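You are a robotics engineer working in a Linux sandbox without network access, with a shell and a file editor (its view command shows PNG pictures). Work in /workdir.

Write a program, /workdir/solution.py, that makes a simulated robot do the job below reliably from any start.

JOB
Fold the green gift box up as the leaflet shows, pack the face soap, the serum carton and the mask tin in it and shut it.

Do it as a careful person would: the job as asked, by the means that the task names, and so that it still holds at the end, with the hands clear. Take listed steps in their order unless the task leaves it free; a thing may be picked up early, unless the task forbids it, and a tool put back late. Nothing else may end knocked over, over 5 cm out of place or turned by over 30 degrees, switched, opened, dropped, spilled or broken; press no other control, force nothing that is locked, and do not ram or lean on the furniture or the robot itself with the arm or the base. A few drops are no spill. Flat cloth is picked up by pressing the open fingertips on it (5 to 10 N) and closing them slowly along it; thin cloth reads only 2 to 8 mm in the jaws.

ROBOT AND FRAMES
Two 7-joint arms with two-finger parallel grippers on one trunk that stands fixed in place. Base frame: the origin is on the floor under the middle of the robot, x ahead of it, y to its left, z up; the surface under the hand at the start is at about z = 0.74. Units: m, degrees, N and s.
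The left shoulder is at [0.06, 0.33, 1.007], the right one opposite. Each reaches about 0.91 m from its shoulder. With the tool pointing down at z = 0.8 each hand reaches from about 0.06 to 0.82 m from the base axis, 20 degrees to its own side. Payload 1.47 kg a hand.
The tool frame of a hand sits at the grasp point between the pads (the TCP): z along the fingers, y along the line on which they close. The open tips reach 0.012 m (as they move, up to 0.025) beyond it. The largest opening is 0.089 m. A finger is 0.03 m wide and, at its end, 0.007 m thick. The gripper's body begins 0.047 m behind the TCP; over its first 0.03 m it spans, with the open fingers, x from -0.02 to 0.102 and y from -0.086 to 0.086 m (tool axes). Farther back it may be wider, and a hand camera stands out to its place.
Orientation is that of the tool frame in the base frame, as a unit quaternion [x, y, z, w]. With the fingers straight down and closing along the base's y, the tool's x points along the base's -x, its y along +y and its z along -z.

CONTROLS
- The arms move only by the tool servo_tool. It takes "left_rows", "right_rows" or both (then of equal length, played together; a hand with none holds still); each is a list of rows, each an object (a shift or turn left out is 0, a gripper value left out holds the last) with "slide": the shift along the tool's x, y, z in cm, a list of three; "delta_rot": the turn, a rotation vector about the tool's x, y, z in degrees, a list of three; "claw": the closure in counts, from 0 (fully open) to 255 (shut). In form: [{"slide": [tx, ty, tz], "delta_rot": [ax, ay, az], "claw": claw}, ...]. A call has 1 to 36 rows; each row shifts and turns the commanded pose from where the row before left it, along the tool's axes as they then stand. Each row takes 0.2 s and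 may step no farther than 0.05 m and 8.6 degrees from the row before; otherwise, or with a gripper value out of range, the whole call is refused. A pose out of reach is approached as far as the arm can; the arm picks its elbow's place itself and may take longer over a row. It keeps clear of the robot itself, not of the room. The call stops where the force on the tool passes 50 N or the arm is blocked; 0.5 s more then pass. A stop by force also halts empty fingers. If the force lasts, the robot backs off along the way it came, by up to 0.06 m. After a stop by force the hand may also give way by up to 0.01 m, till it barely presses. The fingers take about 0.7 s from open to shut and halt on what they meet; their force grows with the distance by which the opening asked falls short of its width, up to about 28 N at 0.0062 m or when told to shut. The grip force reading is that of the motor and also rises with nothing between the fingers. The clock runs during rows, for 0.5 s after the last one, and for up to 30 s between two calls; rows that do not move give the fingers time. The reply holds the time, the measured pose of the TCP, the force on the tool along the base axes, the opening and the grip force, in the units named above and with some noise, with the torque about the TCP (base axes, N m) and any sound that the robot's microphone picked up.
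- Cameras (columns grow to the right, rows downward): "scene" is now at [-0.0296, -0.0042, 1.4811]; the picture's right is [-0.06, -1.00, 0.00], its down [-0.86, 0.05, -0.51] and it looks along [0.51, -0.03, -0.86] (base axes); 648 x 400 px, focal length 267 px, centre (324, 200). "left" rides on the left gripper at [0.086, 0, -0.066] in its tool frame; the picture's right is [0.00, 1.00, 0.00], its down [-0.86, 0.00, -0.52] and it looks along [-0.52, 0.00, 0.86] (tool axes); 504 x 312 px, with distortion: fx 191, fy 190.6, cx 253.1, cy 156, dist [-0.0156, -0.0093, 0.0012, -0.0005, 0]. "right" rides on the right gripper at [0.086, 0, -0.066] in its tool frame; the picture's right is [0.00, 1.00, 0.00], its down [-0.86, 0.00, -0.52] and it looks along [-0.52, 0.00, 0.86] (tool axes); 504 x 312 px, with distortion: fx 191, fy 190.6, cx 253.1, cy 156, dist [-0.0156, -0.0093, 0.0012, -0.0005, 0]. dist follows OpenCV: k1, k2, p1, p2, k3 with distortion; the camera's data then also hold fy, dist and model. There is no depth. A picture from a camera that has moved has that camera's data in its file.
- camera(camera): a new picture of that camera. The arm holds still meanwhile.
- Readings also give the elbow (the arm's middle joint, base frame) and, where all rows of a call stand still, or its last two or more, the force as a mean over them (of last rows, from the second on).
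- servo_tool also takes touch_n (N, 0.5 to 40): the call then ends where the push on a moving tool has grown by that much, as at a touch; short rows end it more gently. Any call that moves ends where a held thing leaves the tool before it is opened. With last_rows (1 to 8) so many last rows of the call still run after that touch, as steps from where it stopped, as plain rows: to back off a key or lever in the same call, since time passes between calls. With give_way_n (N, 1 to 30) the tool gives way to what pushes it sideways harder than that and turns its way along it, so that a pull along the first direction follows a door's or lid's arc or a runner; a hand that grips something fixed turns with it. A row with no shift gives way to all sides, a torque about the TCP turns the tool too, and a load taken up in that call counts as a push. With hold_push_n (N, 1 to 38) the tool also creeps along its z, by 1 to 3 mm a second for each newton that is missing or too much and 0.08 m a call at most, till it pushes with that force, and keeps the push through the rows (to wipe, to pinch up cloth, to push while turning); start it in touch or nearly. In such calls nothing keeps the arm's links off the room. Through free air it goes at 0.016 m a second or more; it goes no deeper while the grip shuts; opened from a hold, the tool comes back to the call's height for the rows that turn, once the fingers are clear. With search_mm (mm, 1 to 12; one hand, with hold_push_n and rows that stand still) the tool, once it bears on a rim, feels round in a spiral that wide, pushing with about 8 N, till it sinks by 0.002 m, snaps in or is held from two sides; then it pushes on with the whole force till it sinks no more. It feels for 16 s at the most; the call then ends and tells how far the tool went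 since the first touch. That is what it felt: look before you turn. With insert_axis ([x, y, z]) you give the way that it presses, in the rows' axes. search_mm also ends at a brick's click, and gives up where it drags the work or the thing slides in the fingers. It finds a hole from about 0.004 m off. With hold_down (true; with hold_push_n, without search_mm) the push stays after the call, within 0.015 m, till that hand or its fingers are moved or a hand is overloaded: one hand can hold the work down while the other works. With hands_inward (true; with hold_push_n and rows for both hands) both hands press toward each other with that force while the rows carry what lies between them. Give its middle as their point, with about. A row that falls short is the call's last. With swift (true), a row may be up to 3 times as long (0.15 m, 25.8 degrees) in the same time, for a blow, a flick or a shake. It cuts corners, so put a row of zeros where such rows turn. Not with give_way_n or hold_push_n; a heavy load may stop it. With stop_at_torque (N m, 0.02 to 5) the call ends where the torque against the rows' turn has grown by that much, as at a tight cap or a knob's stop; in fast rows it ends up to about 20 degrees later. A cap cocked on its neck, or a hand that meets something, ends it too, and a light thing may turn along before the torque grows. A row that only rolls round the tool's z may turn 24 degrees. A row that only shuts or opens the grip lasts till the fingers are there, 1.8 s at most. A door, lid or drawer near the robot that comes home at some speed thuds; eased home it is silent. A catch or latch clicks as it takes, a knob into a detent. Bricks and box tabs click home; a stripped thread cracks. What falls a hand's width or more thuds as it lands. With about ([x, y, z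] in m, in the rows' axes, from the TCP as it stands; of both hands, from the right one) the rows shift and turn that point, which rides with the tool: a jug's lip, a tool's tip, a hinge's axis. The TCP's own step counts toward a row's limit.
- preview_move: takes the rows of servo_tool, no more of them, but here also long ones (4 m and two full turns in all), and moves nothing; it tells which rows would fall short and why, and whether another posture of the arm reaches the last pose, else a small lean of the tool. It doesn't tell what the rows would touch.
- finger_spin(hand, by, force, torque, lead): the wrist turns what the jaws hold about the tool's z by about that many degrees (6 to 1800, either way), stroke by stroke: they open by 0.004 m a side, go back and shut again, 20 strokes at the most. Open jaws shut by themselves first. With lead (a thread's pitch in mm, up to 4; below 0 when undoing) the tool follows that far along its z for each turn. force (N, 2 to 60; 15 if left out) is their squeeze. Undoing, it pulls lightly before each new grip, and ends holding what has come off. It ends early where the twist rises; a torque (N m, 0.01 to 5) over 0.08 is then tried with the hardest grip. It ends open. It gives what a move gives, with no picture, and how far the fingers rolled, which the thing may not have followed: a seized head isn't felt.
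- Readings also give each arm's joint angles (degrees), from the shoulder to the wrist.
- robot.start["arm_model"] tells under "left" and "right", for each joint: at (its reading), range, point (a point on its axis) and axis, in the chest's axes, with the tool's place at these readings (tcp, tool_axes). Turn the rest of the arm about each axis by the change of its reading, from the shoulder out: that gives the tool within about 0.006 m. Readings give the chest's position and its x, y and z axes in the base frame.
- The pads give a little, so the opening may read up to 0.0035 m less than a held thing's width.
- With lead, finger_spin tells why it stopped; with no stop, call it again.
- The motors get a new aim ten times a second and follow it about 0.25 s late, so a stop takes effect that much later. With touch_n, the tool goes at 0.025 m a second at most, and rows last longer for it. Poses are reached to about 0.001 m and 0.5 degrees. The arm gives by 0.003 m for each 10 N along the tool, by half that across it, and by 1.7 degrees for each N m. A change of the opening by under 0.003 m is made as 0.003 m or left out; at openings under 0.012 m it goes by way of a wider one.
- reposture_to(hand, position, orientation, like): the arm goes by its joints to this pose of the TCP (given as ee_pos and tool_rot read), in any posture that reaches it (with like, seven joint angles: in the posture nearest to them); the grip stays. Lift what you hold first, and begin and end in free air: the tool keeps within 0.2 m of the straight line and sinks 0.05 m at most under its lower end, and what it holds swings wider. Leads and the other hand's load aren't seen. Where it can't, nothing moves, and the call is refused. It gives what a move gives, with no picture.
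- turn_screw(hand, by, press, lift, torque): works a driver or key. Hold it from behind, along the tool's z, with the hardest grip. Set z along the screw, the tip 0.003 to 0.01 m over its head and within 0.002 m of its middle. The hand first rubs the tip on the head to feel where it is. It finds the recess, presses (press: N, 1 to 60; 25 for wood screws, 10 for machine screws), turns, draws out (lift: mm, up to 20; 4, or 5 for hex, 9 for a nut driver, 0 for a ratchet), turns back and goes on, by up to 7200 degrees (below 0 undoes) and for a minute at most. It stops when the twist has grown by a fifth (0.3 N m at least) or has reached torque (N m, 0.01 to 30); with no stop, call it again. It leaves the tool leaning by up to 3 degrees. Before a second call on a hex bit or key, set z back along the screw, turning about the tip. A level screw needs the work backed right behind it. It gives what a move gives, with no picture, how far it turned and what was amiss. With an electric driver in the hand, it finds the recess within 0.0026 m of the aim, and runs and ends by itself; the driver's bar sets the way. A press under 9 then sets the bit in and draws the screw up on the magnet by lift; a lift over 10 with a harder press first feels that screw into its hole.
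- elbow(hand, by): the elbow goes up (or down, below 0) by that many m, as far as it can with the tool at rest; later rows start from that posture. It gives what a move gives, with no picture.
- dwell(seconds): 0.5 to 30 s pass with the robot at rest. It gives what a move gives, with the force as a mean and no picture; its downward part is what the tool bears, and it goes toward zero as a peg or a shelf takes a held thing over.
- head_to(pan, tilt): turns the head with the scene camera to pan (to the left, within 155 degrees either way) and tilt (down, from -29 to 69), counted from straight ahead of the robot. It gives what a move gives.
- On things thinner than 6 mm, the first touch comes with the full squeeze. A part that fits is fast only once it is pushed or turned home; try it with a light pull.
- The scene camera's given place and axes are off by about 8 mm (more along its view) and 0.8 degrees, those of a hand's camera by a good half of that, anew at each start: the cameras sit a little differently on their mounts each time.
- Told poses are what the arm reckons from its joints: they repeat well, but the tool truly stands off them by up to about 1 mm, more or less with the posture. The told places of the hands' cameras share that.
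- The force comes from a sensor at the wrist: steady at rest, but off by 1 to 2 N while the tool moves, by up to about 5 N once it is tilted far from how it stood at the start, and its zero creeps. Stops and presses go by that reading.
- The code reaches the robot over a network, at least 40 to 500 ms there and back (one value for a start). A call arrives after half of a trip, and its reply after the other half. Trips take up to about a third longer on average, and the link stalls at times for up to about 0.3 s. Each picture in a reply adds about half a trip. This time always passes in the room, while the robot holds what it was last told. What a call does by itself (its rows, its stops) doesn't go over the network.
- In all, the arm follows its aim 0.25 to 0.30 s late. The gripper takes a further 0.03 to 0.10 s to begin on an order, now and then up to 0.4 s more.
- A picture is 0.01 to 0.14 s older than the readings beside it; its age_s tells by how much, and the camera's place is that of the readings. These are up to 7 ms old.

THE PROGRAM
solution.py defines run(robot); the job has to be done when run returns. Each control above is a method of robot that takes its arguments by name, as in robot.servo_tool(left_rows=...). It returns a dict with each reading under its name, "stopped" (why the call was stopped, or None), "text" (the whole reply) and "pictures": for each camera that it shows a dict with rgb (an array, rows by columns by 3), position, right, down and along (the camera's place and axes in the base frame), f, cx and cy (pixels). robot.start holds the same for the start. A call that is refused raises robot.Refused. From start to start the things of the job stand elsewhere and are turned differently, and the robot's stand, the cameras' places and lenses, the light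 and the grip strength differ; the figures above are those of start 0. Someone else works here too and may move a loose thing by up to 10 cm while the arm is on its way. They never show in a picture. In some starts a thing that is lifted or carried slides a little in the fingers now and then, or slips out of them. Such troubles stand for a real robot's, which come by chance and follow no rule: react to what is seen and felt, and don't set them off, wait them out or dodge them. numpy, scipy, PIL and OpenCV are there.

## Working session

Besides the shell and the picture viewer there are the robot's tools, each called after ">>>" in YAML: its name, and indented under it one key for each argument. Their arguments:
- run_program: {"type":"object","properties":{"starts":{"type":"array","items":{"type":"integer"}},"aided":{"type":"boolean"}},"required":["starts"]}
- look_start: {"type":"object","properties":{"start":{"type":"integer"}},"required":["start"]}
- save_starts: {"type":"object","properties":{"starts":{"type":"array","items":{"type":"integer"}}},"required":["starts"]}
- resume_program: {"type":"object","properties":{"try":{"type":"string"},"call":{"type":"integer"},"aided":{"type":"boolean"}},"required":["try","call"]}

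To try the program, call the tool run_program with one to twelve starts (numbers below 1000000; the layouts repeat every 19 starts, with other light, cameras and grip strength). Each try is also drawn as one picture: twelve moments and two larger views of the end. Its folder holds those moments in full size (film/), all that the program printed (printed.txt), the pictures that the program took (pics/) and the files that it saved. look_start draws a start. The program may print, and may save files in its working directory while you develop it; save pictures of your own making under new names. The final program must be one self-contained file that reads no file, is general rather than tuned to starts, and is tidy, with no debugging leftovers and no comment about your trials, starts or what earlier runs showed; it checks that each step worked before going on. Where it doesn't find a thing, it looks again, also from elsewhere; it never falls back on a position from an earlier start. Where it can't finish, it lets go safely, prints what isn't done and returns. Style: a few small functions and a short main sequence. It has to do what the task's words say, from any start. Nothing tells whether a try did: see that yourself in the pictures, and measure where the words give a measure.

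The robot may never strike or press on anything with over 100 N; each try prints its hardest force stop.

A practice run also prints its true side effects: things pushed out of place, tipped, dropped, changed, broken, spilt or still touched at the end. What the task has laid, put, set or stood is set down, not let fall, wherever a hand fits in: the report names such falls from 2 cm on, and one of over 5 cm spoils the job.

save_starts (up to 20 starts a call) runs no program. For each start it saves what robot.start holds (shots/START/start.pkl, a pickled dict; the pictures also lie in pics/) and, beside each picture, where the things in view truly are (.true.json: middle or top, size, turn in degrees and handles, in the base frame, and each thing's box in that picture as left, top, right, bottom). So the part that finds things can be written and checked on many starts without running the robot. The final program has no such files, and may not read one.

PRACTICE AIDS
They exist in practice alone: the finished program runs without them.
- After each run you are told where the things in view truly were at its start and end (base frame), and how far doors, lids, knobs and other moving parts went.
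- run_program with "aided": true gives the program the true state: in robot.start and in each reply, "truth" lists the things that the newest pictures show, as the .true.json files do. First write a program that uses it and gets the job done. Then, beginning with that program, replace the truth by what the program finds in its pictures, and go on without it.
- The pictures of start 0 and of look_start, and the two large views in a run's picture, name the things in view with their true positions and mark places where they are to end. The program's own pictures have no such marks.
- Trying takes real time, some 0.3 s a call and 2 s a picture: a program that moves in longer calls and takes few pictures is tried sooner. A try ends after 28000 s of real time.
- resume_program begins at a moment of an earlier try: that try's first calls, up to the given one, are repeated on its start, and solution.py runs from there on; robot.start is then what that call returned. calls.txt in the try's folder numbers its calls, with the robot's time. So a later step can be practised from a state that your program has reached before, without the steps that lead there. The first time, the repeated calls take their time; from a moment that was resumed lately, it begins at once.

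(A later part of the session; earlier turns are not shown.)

```bash
cd /workdir; ls; ls dev | head -80
```

```text
dev
pics
runs
shots
solution.py
start0
tmp
boxposes.npy
cal.py
cstat.py
dry.py
dry2.py
dry3.py
dry4.py
dry5.py
dry6.py
e1.py
e10.py
e11.py
e12.py
e13.py
e14.py
e15.py
e16.py
e17.py
e18.py
e19.py
e2.py
e20.py
e21.py
e22.py
e23.py
e24.py
e25.py
e26.py
e3.py
e4.py
e5.py
e6.py
e7.py
e8.py
e9.py
fn.py
gdata.py
geo.py
hook.py
iksim.py
kin.py
last.sh
lay.py
leaf.json
leaf.py
lib0.py
lib1.py
loc.py
m0.txt
m14.txt
m27.txt
main.py
meas.py
meas2.py
meas3.py
meas4.py
mk.sh
mk2.sh
model.py
mont.py
okA_main.py
okA_p1_base.py
okA_p2_arms.py
okA_p3_sight.py
okA_p4_job.py
ortho.py
p1_base.py
p2_057.py
p2_arms.py
p3_057.py
p3_sight.py
p4_057.py
p4_job.py
sh2.sh
sh3.sh
show.sh
st.py
st1.py
st1_ok034.py
sum.sh
```

```bash
cd /workdir/dev; cat p1_base.py p2_arms.py
```

```text
"""Fold the gift box, pack the three goods in it and shut it.

Lengths are in mm and angles in degrees. The box frame has its origin on the table under the
middle of the box's floor, with u away from the robot, v toward the lid and z up.
"""
import re
from collections import namedtuple
from contextlib import suppress

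import cv2
import numpy as np
from scipy.ndimage import binary_fill_holes, map_coordinates
from scipy.optimize import least_squares
from scipy.spatial.transform import Rotation

X, Y, Z = np.eye(3)
SIDE = {"left": 1, "right": -1}
FULL_OPENING = 88.7
FINGER_HALF = np.array([15.5, 5.0])        # half the end of the shut fingers, along the tool's x and y
PARKED = {"left": ((400, 490, 960), 10, -15), "right": ((530, -230, 950), -90, 0)}   # place, yaw, lean
POSTURE = {"left": [-108, 62, 112, 125, -41, 85, -150], "right": [-21, 8, 34, 115, -5, 62, -75]}
COMPLIANCE = np.array([0.68, 0.68, 0.3])   # mm per N along the tool's axes

# A good's coloured part has a hue (log red/green, log blue/green, against white), shows at least
# an area and has its middle at a level over the table. The slot is the good's place in the box.
Good = namedtuple("Good", "name length width hue hue_spread area level slot")
GOODS = (Good("face soap", 75, 46, (0.08, -0.88), 0.35, 2800, 14, (-35, -26)),
         Good("serum carton", 95, 32, (0.24, 0.09), 0.14, 2600, 14, (42, 4)),
         Good("mask tin", 52, 52, (-0.09, -0.125), 0.075, 1000, 24, (-28, 49)))


class Setback(Exception):
    """A step went wrong and may be tried again."""


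class Unfinished(Exception):
    """A step could not be done."""


def turn(axis, angle):
    return Rotation.from_rotvec(np.multiply(axis, angle), degrees=True).as_matrix()


def cos_sin(angle):
    return np.cos(np.radians(angle)), np.sin(np.radians(angle))


class Frame:
    """A frame that lies on the table."""

    def __init__(self, x, y, z, yaw):
        self.origin, self.yaw, self.axes = np.array([x, y, z], float), yaw, turn(Z, yaw)

    def to_base(self, points):
        return np.asarray(points, float) @ self.axes.T + self.origin

    def from_base(self, points):
        return (points - self.origin) @ self.axes

    def gap(self, other):
        """About how far apart the box's corners lie in the two frames."""
        return np.linalg.norm(self.origin - other.origin) + 2 * abs(self.yaw - other.yaw)


# ---------------------------------------------------------------- arms

def waypoint(point, yaw=0, lean=0, roll=0, width=0):
    """Fingertip place, the turn away from pointing down (about z, u, v in this order), opening."""
    return np.array([*point, yaw, lean, roll, width], float)


def shifted(way, shift):
    return way + waypoint(shift)


def tool_axes(yaw, lean, roll):
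    return Rotation.from_euler("zxy", [yaw, lean, roll], degrees=True).as_matrix() * [-1, 1, -1]


def tip_length(width):
    """How far the fingertips reach beyond the TCP."""
    return np.interp(width, [0, 7, 20, 44, 67, FULL_OPENING], [24.5, 25, 25.4, 23.6, 19.3, 12.3])


def tip_height(axes):
    """Height of the middle of the shut fingers' end when its lowest corner touches."""
    return FINGER_HALF @ np.abs(axes[2, :2])


class Arms:
    """Moves the fingertips through waypoints given in `frame`."""

    def __init__(self, robot, frame):
        self.robot, self.frame, self.reading = robot, frame, robot.start
        self.command = {hand: self.measured(hand) for hand in SIDE}
        self.opening = {hand: self.width(hand) for hand in SIDE}
        self.clicks = 0

    def measured(self, hand):
        return (1000 * np.array(self.reading[hand + "_ee_pos"]),
                Rotation.from_quat(self.reading[hand + "_tool_rot"]).as_matrix())

    def width(self, hand):
        return 1000 * self.reading[hand + "_width"]

    def force(self, hand):
        return np.array(self.reading[hand + "_ft_force"]) @ self.frame.axes

    def as_waypoint(self, hand, pose):
        tcp, axes = pose
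        tilt = Rotation.from_matrix(self.frame.axes.T @ axes * [-1, 1, -1])
        yaw, lean, roll = tilt.as_euler("zxy", degrees=True)
        yaw = SIDE[hand] * ((SIDE[hand] * yaw + 75) % 360 - 75)
        tip = self.frame.from_base(tcp + axes[:, 2] * tip_length(self.opening[hand]))
        return waypoint(tip, yaw, lean, roll, self.opening[hand])

    def aim(self, hand):
        return self.as_waypoint(hand, self.command[hand])

    def where(self, hand):
        return self.as_waypoint(hand, self.measured(hand))

    def divide(self, hand, way, step):
        """The way as (TCP, axes, opening) in the base frame, one for each row."""
        poses, last = [], self.aim(hand)
        for goal in way:
            change = goal - last
            count = max(1, np.linalg.norm(change[:3]) / step, np.linalg.norm(change[3:6]) / 8)
            for now in np.linspace(last, goal, int(np.ceil(count - 1e-6)) + 1)[1:]:
                axes = self.frame.axes @ tool_axes(*now[3:6])
                poses.append((self.frame.to_base(now[:3]) - axes[:, 2] * tip_length(now[6]), axes, goal[6]))
            last = goal
        return poses

    def row_to(self, hand, tcp, axes, width):
        place, stand = self.command[hand]
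        slide = (tcp - place) @ stand
        slide *= 49.5 / max(np.linalg.norm(slide), 49.5)
        spin = Rotation.from_matrix(stand.T @ axes).as_rotvec(degrees=True)
        spin *= 8.55 / max(np.linalg.norm(spin), 8.55)
        self.command[hand] = place + stand @ slide, stand @ turn(spin, 1)
        row = {"slide": (slide / 10).tolist(), "delta_rot": spin.tolist()}
        if abs(width - self.opening[hand]) > 0.5:
            row["claw"] = int(np.clip(round(255 * (1 - width / FULL_OPENING)), 0, 255))
            self.opening[hand] = width
        return row

    def note(self, reading, moved=()):
        self.reading = reading
        self.clicks += sum(line.count("click") for line in re.findall("heard:.*", reading["text"]))
        for hand in SIDE:
            if reading["stopped"] or hand in moved and "out of reach" in reading["text"]:
                self.command[hand] = self.measured(hand)

    def move(self, ways, step=35, **options):
        """Moves one or both hands. Returns whether a touch (touch_n) ended the move."""
        poses = {hand: self.divide(hand, way, step) for hand, way in ways.items()}
        count, done = max(map(len, poses.values())), 0
        while done < count:
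            rest = {hand: [(*self.command[hand], self.opening[hand])] for hand in SIDE}
            rows = {hand + "_rows": [self.row_to(hand, *way[min(i, len(way) - 1)])
                                     for i in range(done, min(done + 36, count))]
                    for hand, way in poses.items()}
            self.note(self.robot.servo_tool(**rows, **options), poses)
            emptied = re.search(r"row (\d+).*held thing left", self.reading["text"])
            short = re.search(r"out of reach.*?row (\d+)", self.reading["text"])
            if emptied:   # also reported when fingers come off the card: go on from that row
                poses = {**rest, **poses}
                self.opening.update({hand: self.width(hand) for hand in ways})
                done += int(emptied[1]) - 1
            elif self.reading["stopped"]:
                if "touch_n" in options:
                    return True
                raise Setback(self.reading["stopped"])
            elif short:   # the call has ended with that row
                self.opening.update({hand: self.width(hand) for hand in ways})
                done += int(short[1])
            else:
                done += 36
        return False

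    def go(self, hand, way, **options):
        return self.move({hand: way}, **options)

    def wait(self, seconds):
        self.note(self.robot.dwell(seconds=seconds))

    def approach(self, hand, goal, height=100):
        """Turns the hand where it is, clear of the other, and brings it over the goal."""
        turned, over = self.aim(hand), goal.copy()
        turned[3], turned[6], over[2] = goal[3], goal[6], height
        self.go(hand, [turned, over])

    def press(self, hand, spot, push):
        """Sets the shut fingers on the surface at `spot` and bears on it with the force `push`."""
        axes = tool_axes(*spot[3:6])
        spot = shifted(spot, Z * tip_height(axes))
        self.go(hand, [shifted(spot, 5 * Z)] * 3)
        unloaded = self.force(hand)
        self.go(hand, [shifted(spot, axes @ (COMPLIANCE * 0.7 * push[2] * axes[2]))] * 3, step=2.5)
        for _ in range(3):
            missing = push + self.force(hand) - unloaded
            if np.abs(missing).max() < 2.5:
                break
            self.go(hand, [shifted(self.aim(hand), axes @ (COMPLIANCE * (missing @ axes)))] * 3)

    def feel_table(self, hand, spot):
        """Lowers the fingers on to the table at `spot`. Returns the lift that leaves them just touching."""
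        self.go(hand, [shifted(spot, 5 * Z)] * 3)
        unloaded = self.force(hand)
        for lift in np.arange(0, -7, -1.5):
            self.go(hand, [shifted(spot, lift * Z)] * 3, step=1.5)
            support = (self.force(hand) - unloaded)[2]
            if support > 1:
                return lift + support * COMPLIANCE[2]
        raise Setback("no table under the hand")

    def lower(self, hand):
        """Goes down until what the hand holds is borne. Returns the fingertips' height."""
        here = self.aim(hand)
        self.go(hand, [shifted(here, Z * min(0, 3 - here[2]))], step=5, touch_n=4)
        return self.where(hand)[2]

    def release(self, hand):
        here = self.where(hand)
        here[6] = min(self.width(hand) + 12, FULL_OPENING)
        self.go(hand, [here] * 3)

    def park(self):
        """Frees the hands, lifts them, draws them aside and resets the arms' postures."""
        ways = {}
        for hand, (place, yaw, lean) in PARKED.items():
            if self.width(hand) > self.opening[hand] + 2:
                self.lower(hand)
                self.release(hand)
            here = self.where(hand)
            aside = waypoint(self.frame.from_base(place), here[3], lean, 0, here[6])
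            ways[hand] = [here, shifted(here, 4 * Z), shifted(here, Z * max(4, 110 - here[2])), aside,
                          waypoint(aside[:3], yaw - self.frame.yaw, lean, 0, here[6])]
        self.move(ways)
        for hand, way in ways.items():
            tcp, axes, _ = self.divide(hand, way[-1:], 35)[-1]
            with suppress(self.robot.Refused):
                self.note(self.robot.reposture_to(hand=hand, position=(tcp / 1000).tolist(), like=POSTURE[hand],
                                                  orientation=Rotation.from_matrix(axes).as_quat().tolist()))
                self.command[hand] = tcp, axes
```

```bash
cd /workdir/dev; cat p4_job.py
```

```text
class Workplace:
    """The arms, the cameras and what is known of the box: its frame (the arms') and its folds."""

    def __init__(self, robot):
        self.robot, self.folds = robot, {}
        self.arms = Arms(robot, Frame(420, 0, 740, 0))
        self.mounts = {camera: np.zeros(7) for camera in ("scene", *SIDE)}
        self.scene = None

    def view(self, camera):
        return View(self.robot.camera(camera=camera)["pictures"][camera], self.mounts[camera])

    def locate(self):
        """Finds the box anew, with the hands' cameras too if need be. Returns how far it has moved."""
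        known, self.scene = self.arms.frame, self.view("scene")
        views, guesses = [self.scene], (known, search_box(self.scene, known, self.folds))
        for camera in (*SIDE, None):
            frame, agreeing = max((fit_box(views, guess, self.folds, (4, 2, 1.5)) for guess in guesses),
                                  key=lambda fit: fit[1])
            if agreeing >= 30:
                self.arms.frame = frame
                return frame.gap(known)
            if camera:
                views.append(self.view(camera))
        raise Setback("the box is not to be seen")

    def hold(self, hand, spot, push):
        """Holds the box down at `spot` and makes sure of where it then lies."""
        self.arms.approach(hand, spot)
        self.locate()
        self.arms.approach(hand, spot)
        self.arms.press(hand, spot, np.array(push, float))
        if self.locate() > 12:
            raise Setback("the box has moved")

    def find(self, good):
        self.locate()
        seen = find_good(self.scene, self.arms.frame, good)
        if not seen:
            raise Setback(f"the {good.name} is not to be seen")
        return seen

    def is_packed(self, good):
        seen = find_good(self.scene, self.arms.frame, good)
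        return bool(seen) and np.linalg.norm(seen[0] - good.slot) < 14 and abs(seen[1]) < 15

    def expect(self, hand, folds):
        """Notes new folds and returns their check, by the hand's camera now and the head's later."""
        before, self.folds = self.folds, {**self.folds, **folds}
        close = left_behind(self.view(hand), self.arms.frame, before, self.folds, 11)

        def check():
            failed = close + left_behind(self.scene, self.arms.frame, before, self.folds, 3) > 0
            if failed:
                self.folds = before
            return not failed

        return check

    def measure(self, panel):
        self.folds[panel] = measure_fold(self.scene, self.arms.frame, self.folds, panel)
        return self.folds[panel]


def attempt(work, name, step, *args, tries=4):
    """Runs a step until its check passes. A step returns that check; the hands go aside for it."""
    for _ in range(tries):
        try:
            check = step(work, *args)
            work.arms.park()
            work.locate()
            if check():
                return
            print(f"{name}: not done yet")
        except (Setback, work.robot.Refused) as setback:
            print(f"{name}: {setback}")
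            with suppress(Setback, work.robot.Refused):
                work.arms.park()
    raise Unfinished(name)


# ---------------------------------------------------------------- finding and squaring the blank

def survey(work):
    """Finds the blank, the table's height and, from views all round, the errors of the cameras."""
    arms = work.arms
    work.robot.head_to(pan=10, tilt=58)
    arms.park()
    work.mounts = {camera: np.zeros(7) for camera in work.mounts}
    scene = work.view("scene")
    blank = search_box(scene, Frame(420, 150, arms.frame.origin[2], 0), {})
    arms.frame = Frame(*blank.origin, 0)
    arms.approach("left", waypoint(30 * Z, lean=-10))
    arms.go("left", [waypoint(30 * Z, lean=-10)])
    if not arms.go("left", [waypoint(-30 * Z, lean=-10)], step=2.5, touch_n=3):
        raise Setback("no table under the hand")
    height = blank.origin[2] + arms.where("left")[2] - tip_height(tool_axes(0, -10, 0)) - 3
    arms.go("left", [waypoint(100 * Z)])
    views = []
    for yaw in 0, 90, 180:
        arms.move({hand: [waypoint((0, 150 * s - 30, 150), yaw * s, -8 * s)] for hand, s in SIDE.items()})
        views += [work.view(hand) for hand in SIDE]
    arms.park()
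    scene = work.view("scene")
    blank = search_box(scene, Frame(*blank.origin[:2], height, 0), {})
    blank = fit_box(views, blank, {}, (25, 12, 6))[0]
    blank = fit_box(views, blank, {}, (6, 3, 2), [work.mounts[hand] for hand in SIDE])[0]
    arms.frame, agreeing = fit_box(views + [scene], blank, {}, (12, 6, 3, 2), list(work.mounts.values()))
    return lambda: agreeing > 400


def square_blank(work):
    """Slides the blank between two fingers until it lies square to the robot, with room all round."""
    arms = work.arms
    goal = free_place(work.scene, arms.frame, {}, (-175, 220, -240, 150), (420, 150))
    nooks = {"left": waypoint((102, 308.5, 0), 45), "right": waypoint((-105, -156.5, 0), -135)}

    def off_nook(hand, z=0):
        return shifted(nooks[hand], (10 * SIDE[hand], 10 * SIDE[hand], z))

    def carried(nook, frame):
        return waypoint(arms.frame.from_base(frame.to_base(nook[:3])), nook[3] + frame.yaw - arms.frame.yaw)

    for hand in SIDE:
        arms.approach(hand, off_nook(hand))
    work.locate()
    arms.move({hand: [off_nook(hand, 100)] for hand in SIDE})
    for hand in SIDE:
        nooks[hand][2] = arms.feel_table(hand, off_nook(hand))
    arms.move({hand: [off_nook(hand), nook] for hand, nook in nooks.items()}, step=4)
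    way = np.linspace([*arms.frame.origin, arms.frame.yaw], [*goal.origin, goal.yaw], 25)
    arms.move({hand: [carried(nook, Frame(*at)) for at in way] for hand, nook in nooks.items()})
    arms.frame = goal
    arms.move({hand: [off_nook(hand)] for hand in SIDE})
    return lambda: arms.frame.gap(goal) < 20


# ---------------------------------------------------------------- folding

def lift_flap(arms, hand, crease, out, length, yaw, lean=0, twice=True):
    """Raises a flap off the table by pushing hard on its cut edge while going up.

    Returns a function that gives waypoints for the finger's inner corner at a distance
    outward from the crease and a height, tilted outward and leaning sideways.
    """
    crease, out, push = np.array([*crease, 0.0]), np.array([*out, 0.0]), 18

    def finger(reach, z, tilt=-4, lean=lean):
        angles = yaw, lean - tilt * out[1], tilt * out[0]
        axes = tool_axes(*angles)
        corner = FINGER_HALF[0] * axes[:, 0] * np.sign(axes[:, 0] @ out) + FINGER_HALF[1] * abs(axes[2, 1]) * Z
        return waypoint(crease + reach * out + z * Z + corner, *angles)

    def arc(angle, share, lower=0):
        cos, sin = cos_sin(angle)
        return finger(length * cos - bite * share, table + length * sin - lower)

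    arms.approach(hand, finger(length + 9, 0))
    unloaded, bite = arms.force(hand), 0.7 * push
    table = arms.feel_table(hand, finger(length + 9, 0)) - 0.75
    for _ in range(4):
        arms.go(hand, [arc(0, 1)] * 3, step=4)
        offset = (arms.where(hand) - finger(length, 0))[:3] @ out
        missing = push - (arms.force(hand) - unloaded) @ out
        if offset < -7:   # no edge there: the flap stands up already
            break
        if missing < 2:
            crease, bite = crease + offset * out, bite + offset
            break
        bite += 0.8 * missing
    top = ((30, 0.8), (35, 0.7)) if twice else ((30, 0.7), (36, 0.5))
    arms.go(hand, [arc(*at) for at in ((4, 1), (8, 1), (13, 1), (18, 1), (24, 0.9), *top)])
    if twice:   # the flap now stays a little raised, so the finger gets well under its edge
        arms.go(hand, [arc(25, 0.5), arc(15, 0), finger(length + 3, 6), finger(length + 3, 1.5)], step=8)
        lower = length * cos_sin(10)[1] + table - 1.5
        arms.go(hand, [arc(*at, lower) for at in ((10, 1), (10, 1), (15, 1), (20, 1), (26, 0.9), (32, 0.8),
                                                   (38, 0.6), (45, 0.4))], step=6)
    return finger


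def fold_side(work, place, s):
    """Folds a side wall right down on to the floor, from where it springs back upright."""
    arms, (hand, holder) = work.arms, tuple(SIDE)[::s]
    work.hold(holder, waypoint((-12 * s, -10 * s, 3), -90 * s, 35 * s), (8 * s, 0, -33))
    finger = lift_flap(arms, hand, (96.5 * s, 25 * s), (s, 0), 51, 0)
    lean = -25 * s
    arms.go(hand, [finger(20, 35, 8, lean / 2), finger(0, 37, 20, lean), finger(-15, 34, 20, lean)], step=8)
    arms.go(hand, [finger(*at, 0, lean) for at in ((-30, 30), (-40, 17), (-44, 8), (-44, 8), (-30, 34),
                                                   (-10, 40), (-30, 30), (-44, 8), (-44, 8))], step=12)
    arms.wait(4)
    arms.go(hand, [finger(-38, 35, 0, lean), finger(-10, 55, 20, lean), finger(20, 70, 20, lean)], step=20)
    return work.expect(hand, {f"{place} side": 90, f"{place} front ear": -38, f"{place} back ear": -38})


def fold_ear(work, place, s, end, t):
    """Sweeps an ear round, low down, until it lies along its side wall; it springs back square."""
    arms, (hand, holder) = work.arms, tuple(SIDE)[::t]

    def finger(inward, onward, z=14, tilt=0):
        return waypoint((s * (96.5 - inward), t * (83.2 + onward), z), 90 * t - 90, -25 * t, -tilt * s)

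    work.hold(holder, waypoint((0, -52 * t, 3), -90 * t, 35 * t), (0, 0, -20))
    arms.approach(hand, finger(-68, 45, tilt=16))
    arms.go(hand, [finger(-68, 45, tilt=16)])
    arms.go(hand, [finger(-20, 48, tilt=6)] + [finger(*at) for at in (
        (0, 45), (25, 32), (42, 5), (46, -20), (42, -33), (32, -37), (32, -37))], step=15)
    arms.wait(1.5)
    arms.go(hand, [finger(46, -25), finger(44, 0), finger(42, 25), finger(42, 35, 90)], step=25)
    return work.expect(hand, {f"{place} {end} ear": 88})


def raise_front(work):
    """Raises the front wall and bends the inner wall over the ears, to set the three creases."""
    arms = work.arms
    work.hold("left", waypoint((0, 55, 3), 90, -35), (0, -4, -30))
    finger = lift_flap(arms, "right", (0, -138), (0, -1), 57, -90, twice=False)
    over = ((-112, 62, 30), (-97, 76, 30), (-72, 80, 28), (-55, 70, 22), (-47, 54, 15), (-47, 42, 15), (-50, 33, 15))
    back = ((-45, 55, 15), (-50, 85, 25), (-90, 115, 35), (-170, 110, 45))
    arms.go("right", [finger(30, 35, 5), finger(15, 38, 15)]
            + [waypoint((0, v, z), -180, lean) for v, z, lean in over], step=15)
    arms.go("right", [waypoint((0, v, z), -180, lean) for v, z, lean in back], step=20)
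    return work.expect("right", {"front wall": 46, "wall top": 15, "inner wall": 48})


def squeeze(width, z=16):
    """The right hand's jaws, upright astride the front wall."""
    return [waypoint((45, -82.7, z), -180, width=width)] * 3


def roll_front(arms):
    """Takes the front wall astride and squeezes it round the ears."""
    def jaws(v, z, lean, width=50):   # (v, z) is the tip of the inner finger
        cos, sin = cos_sin(lean)
        return waypoint((45, v - width / 2 * cos, z - width / 2 * sin), -180, lean, 0, width)

    def closing(width):
        lean = np.interp(width, [18, 22.4, 28.5, 37.3, 47.4], [0, 10, 20, 30, 40])
        cos, sin = cos_sin(lean)
        return jaws(-88.5 + width * cos, 18 + width * sin, lean, width)

    arms.approach("right", jaws(-150, 100, 50))
    arms.go("right", [jaws(-135, 66, 50)])
    arms.go("right", [jaws(*at) for at in ((-116, 72, 50), (-100, 77, 50), (-83, 78, 50), (-68, 76, 50),
                                           (-56, 70, 50), (-53, 60, 45), (-51, 51, 41))], step=10)
    arms.go("right", [closing(width) for width in np.repeat(np.arange(46.5, 24, -3.5), 2)])
    for lift in 14, 17, 20:   # the inner wall's edge catches on the floor unless the wall is drawn up
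        arms.go("right", squeeze(25, 8) + squeeze(0, 8) * 2)
        arms.go("right", squeeze(0, lift), step=2)
        if arms.width("right") < 14:
            return
        arms.go("right", squeeze(25, lift))
    raise Setback("the inner wall sticks")


def press_tabs(arms):
    """The left hand bears on the wall's top; the tabs creep home as the right one squeezes and eases."""
    ridge, here = waypoint((-52, -81, 47), 10, -35, -9), arms.where("left")
    arms.go("left", [here, shifted(here, 4 * Z), shifted(here, 90 * Z),
                     shifted(ridge, (-5, 100, 83)), shifted(ridge, 53 * Z), shifted(ridge, 21 * Z)])
    arms.go("right", squeeze(13))
    arms.go("left", [ridge] * 3, step=3)
    for turns in range(7):
        arms.go("right", squeeze(0) * 2 + squeeze(13))
        if arms.clicks >= 2 and turns >= 3:
            break
        missing = max(0, 35 - arms.force("left")[2])
        arms.go("left", [shifted(arms.aim("left"), -Z * min(4, missing * COMPLIANCE[2]))] * 3)
    arms.go("left", [shifted(ridge, 53 * Z), shifted(ridge, (-5, 100, 83))])
    arms.go("right", squeeze(30) + [shifted(squeeze(30)[0], 85 * Z)])


def lock_front(work):
    """Rolls the front wall over the ears and locks it: each of its two tabs clicks."""
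    if work.arms.clicks < 2:
        work.hold("left", waypoint((0, 55, 3), 90, -35), (0, -4, -30))
        roll_front(work.arms)
        press_tabs(work.arms)
    work.folds.update({"front wall": 90, "wall top": 90, "inner wall": 90})
    return lambda: work.arms.clicks >= 2


def slide_box(work):
    """Draws the box by its front wall toward the tray, so that both hands reach the lid."""
    arms, grip = work.arms, waypoint((0, -83, 28), width=34)
    goal = free_place(work.scene, arms.frame, work.folds, (-100, 100, -105, 150), (arms.frame.origin[0], 20))
    arms.approach("right", grip)
    work.locate()
    arms.go("right", [shifted(grip, 72 * Z), grip] + [waypoint(grip[:3])] * 4)
    arms.frame = goal
    arms.go("right", [waypoint(grip[:3])], step=15)
    arms.go("right", [grip] * 3 + [shifted(grip, 72 * Z)])
    return lambda: arms.frame.gap(goal) < 30


def bend_flap(arms, hand, finger, length, angle, lean, seconds):
    """Bends a lifted flap on to `angle`, holds it there and lets it spring back."""
    def at(angle):
        cos, sin = cos_sin(angle)
        return finger(0.78 * length * cos + 1.5 * sin, 1.5 + 0.78 * length * sin - 1.5 * cos, 10, lean)

    arms.go(hand, [finger(0.45 * length, 0.63 * length, 4, 0.6 * lean), at(90)], step=8)
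    arms.go(hand, [at(angle) for angle in np.linspace(100, angle, 5)] + [at(angle)] * 2, step=10)
    arms.wait(seconds)
    loaded = arms.force(hand)
    arms.go(hand, [at(angle - 25), finger(0, length + 6, 10, lean)] + [finger(10, length + 50, 10, lean)] * 3, step=20)
    if np.linalg.norm(loaded - arms.force(hand)) < 1.5:
        raise Setback("the flap's spring was not felt")


def fold_wing(work, place, s):
    """Folds a wing right over: it must spring back to square or less to get past the side wall."""
    arms, (hand, holder) = work.arms, tuple(SIDE)[::s]
    work.hold(holder, waypoint((-25 * s, 230 - 25 * s, 3), 90 - 90 * s, 35 * s), (8 * s, 0, -33))
    finger = lift_flap(arms, hand, (92 * s, 230 + 25 * s), (s, 0), 44, 90 * s - 90, -8 * s)
    bend_flap(arms, hand, finger, 44, 165, -20 * s, 12)
    return work.expect(hand, {f"{place} wing": 95})


def fold_tuck(work):
    """Folds the tuck just past square: its spring against the front wall keeps the box shut."""
    work.hold("right", waypoint((-25, 205, 3), 0, 35), (0, 8, -33))
    finger = lift_flap(work.arms, "left", (0, 301), (0, 1), 45, 90)
    bend_flap(work.arms, "left", finger, 45, 100, 0, 0.5)
    return work.expect("left", {"tuck": 53})


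def about(crease, radius, angle):
    """A point in the middle plane of the box, `angle` up from the v axis about a crease (v, z)."""
    return np.array([0, *(crease + radius * np.array(cos_sin(angle)))])


BACK_CREASE, LID_CREASE = (86.6, 1.5), (86.6, 52.4)


def lid_pusher(point, lean):
    return waypoint(point + FINGER_HALF[1] * tool_axes(0, lean, 0)[:, 1], 0, lean)


def behind_lid(angle):
    return lid_pusher(about(BACK_CREASE, 190, angle), np.interp(angle, [50, 90], [-60, -40]))


def raise_back(work):
    """Lifts lid and back wall by the tuck; they stay up far enough to be pushed from behind."""
    arms = work.arms

    def by_tuck(angle, width=0, off=22):
        lean = 1.08 * angle - 38
        point = about(BACK_CREASE, 214.4 + min(angle, 1.6), angle) - off * tool_axes(0, lean, 0)[:, 2]
        return waypoint(point, 0, lean, 0, width)

    work.hold("right", waypoint((0, -20, 3), -90, 35), (0, 0, -25))
    start = min(work.folds.get("back wall", 0), 30)
    arms.go("left", [by_tuck(start, 40, 130), by_tuck(start, 40)] + [by_tuck(start)] * 4)
    if arms.width("left") < 1.5:
        raise Setback("the fingers missed the tuck")
    arms.go("left", [by_tuck(angle) for angle in np.linspace(start, 84, 15)[1:]])
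    arms.wait(2)
    arms.go("left", [by_tuck(angle) for angle in range(78, 41, -6)])
    arms.go("left", [by_tuck(42, 30)] * 3 + [by_tuck(42, 30, 90)])
    work.folds["back wall"] = 30
    return lambda: work.measure("back wall") > 18


def pack(work, good):
    """Takes a good from wherever it lies and sets it down in its slot."""
    arms = work.arms

    def over(place, yaw, z, width=0):
        return waypoint((*place, z), yaw - 90, width=width)

    opening = good.width + 22
    place, yaw = work.find(good)
    arms.approach("right", over(place + (70, 0), yaw, 0, opening))
    place, yaw = work.find(good)
    arms.go("right", [over(place, yaw, 72, opening)])
    if arms.go("right", [over(place, yaw, 8, opening)], step=5, touch_n=5):
        raise Setback("the fingers landed on something")
    arms.go("right", [over(place, yaw, 8)] * 5 + [over(place, yaw, 72), over(good.slot, 0, 72)], step=25)
    if arms.width("right") < 15:
        raise Setback(f"the {good.name} is not in the hand")
    origin = arms.frame.to_base((*place, 0))
    work.locate()
    arms.go("right", [over(good.slot, 0, 72)])
    if arms.lower("right") > 22:   # it met something: put it back and take it afresh
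        arms.go("right", [over(good.slot, 0, 72), over(arms.frame.from_base(origin)[:2], yaw, 72)])
        arms.lower("right")
    arms.release("right")
    return lambda: work.is_packed(good)


def shut_lid(work):
    """One hand pushes the lid down and backs the box while the other guides the tuck in."""
    arms = work.arms

    def on_lid(rise):
        point = about(LID_CREASE, 130, 180 - rise) + about((0, 0), 1.5, 90 - rise)
        return lid_pusher(point, np.interp(rise, [20, 90], [-25, -40]))

    def astride(rise):   # open jaws: one fingertip on the lid, the other behind the back wall
        lean = min(rise + 9, 35)
        span = about((0, 0), FULL_OPENING, 180 - lean)
        z = LID_CREASE[1] + 1.6 + (-1.5 - span[1]) * np.tan(np.radians(rise))
        return waypoint((0, LID_CREASE[0] + 1.5, z) + span * (0, 0.5, -0.5), 0, -lean, 0, FULL_OPENING)

    def on_tuck(rise, angle, radius=32):
        point = about(about(LID_CREASE, 163.4, 180 - rise)[1:], radius, 180 - rise + angle)
        return waypoint(point - FINGER_HALF[1] * tool_axes(0, 50, 0)[:, 1] - 1.5 * Y, -180, 50)

    in_front = waypoint((0, -155, 90), -180, 50)
    work.hold("right", waypoint((0, -75, 52), -180, 50), (0, 0, -10))
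    arms.approach("left", shifted(behind_lid(19), 80 * Y), 150)
    arms.go("left", [shifted(behind_lid(19), 80 * Y)] + [behind_lid(angle) for angle in np.linspace(19, 90, 8)])
    if arms.go("left", [on_lid(rise) for rise in (80, 70, 60, 50)], step=15, touch_n=15):
        raise Setback("a wing has caught on a side wall")
    # The rear finger comes down with some room; the push on the tuck then slides the box against it.
    arms.frame = Frame(*arms.frame.to_base(7 * Y), arms.frame.yaw)
    arms.go("left", [astride(50)] * 3, step=12)
    here = arms.where("right")
    arms.go("right", [here, shifted(here, 12 * Z), in_front], step=15)
    arms.go("left", [astride(rise) for rise in (44, 38, 32, 26, 21)], step=10)
    arms.go("right", [on_tuck(21, 5, 45)] + [on_tuck(21, angle) for angle in (25, 45, 65, 85, 108, 108)], step=8)
    entry = (19, 108, 32), (17, 108, 31), (15, 107, 30), (13.5, 106, 27), (12, 104, 23)
    arms.move({"left": [astride(at[0]) for at in entry], "right": [on_tuck(*at) for at in entry]})
    arms.go("right", [in_front], step=15)
    if arms.go("left", [astride(rise) for rise in (9, 6, 3, 0, -1.5)], step=2, touch_n=9):
        raise Setback("the tuck has not gone in")
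    arms.wait(10)
    work.folds.update({"back wall": 88, "lid": 92, "tuck": 88})
    return lambda: work.measure("lid") > 84


def steps():
    yield "finding the blank", survey
    yield "squaring the blank", square_blank
    ends = ("near", -1), ("far", 1)
    for place, s in ends:
        yield f"folding the {place} side", fold_side, place, s
    for end, t in ("back", 1), ("front", -1):
        for place, s in ends:
            yield f"folding the {place} {end} ear", fold_ear, place, s, end, t
    yield "raising the front wall", raise_front
    yield "locking the front wall", lock_front
    yield "bringing the box to the tray", slide_box
    for place, s in ends:
        yield f"folding the {place} wing", fold_wing, place, s
    yield "folding the tuck", fold_tuck
    yield "raising the back wall", raise_back
    for good in GOODS:
        yield f"packing the {good.name}", pack, good
    yield "shutting the lid", shut_lid


def run(robot):
    work = Workplace(robot)
    try:
        for step in steps():
            attempt(work, *step)
    except Unfinished as step:
        print(f"Not done: {step}, and all that follows it.")
```

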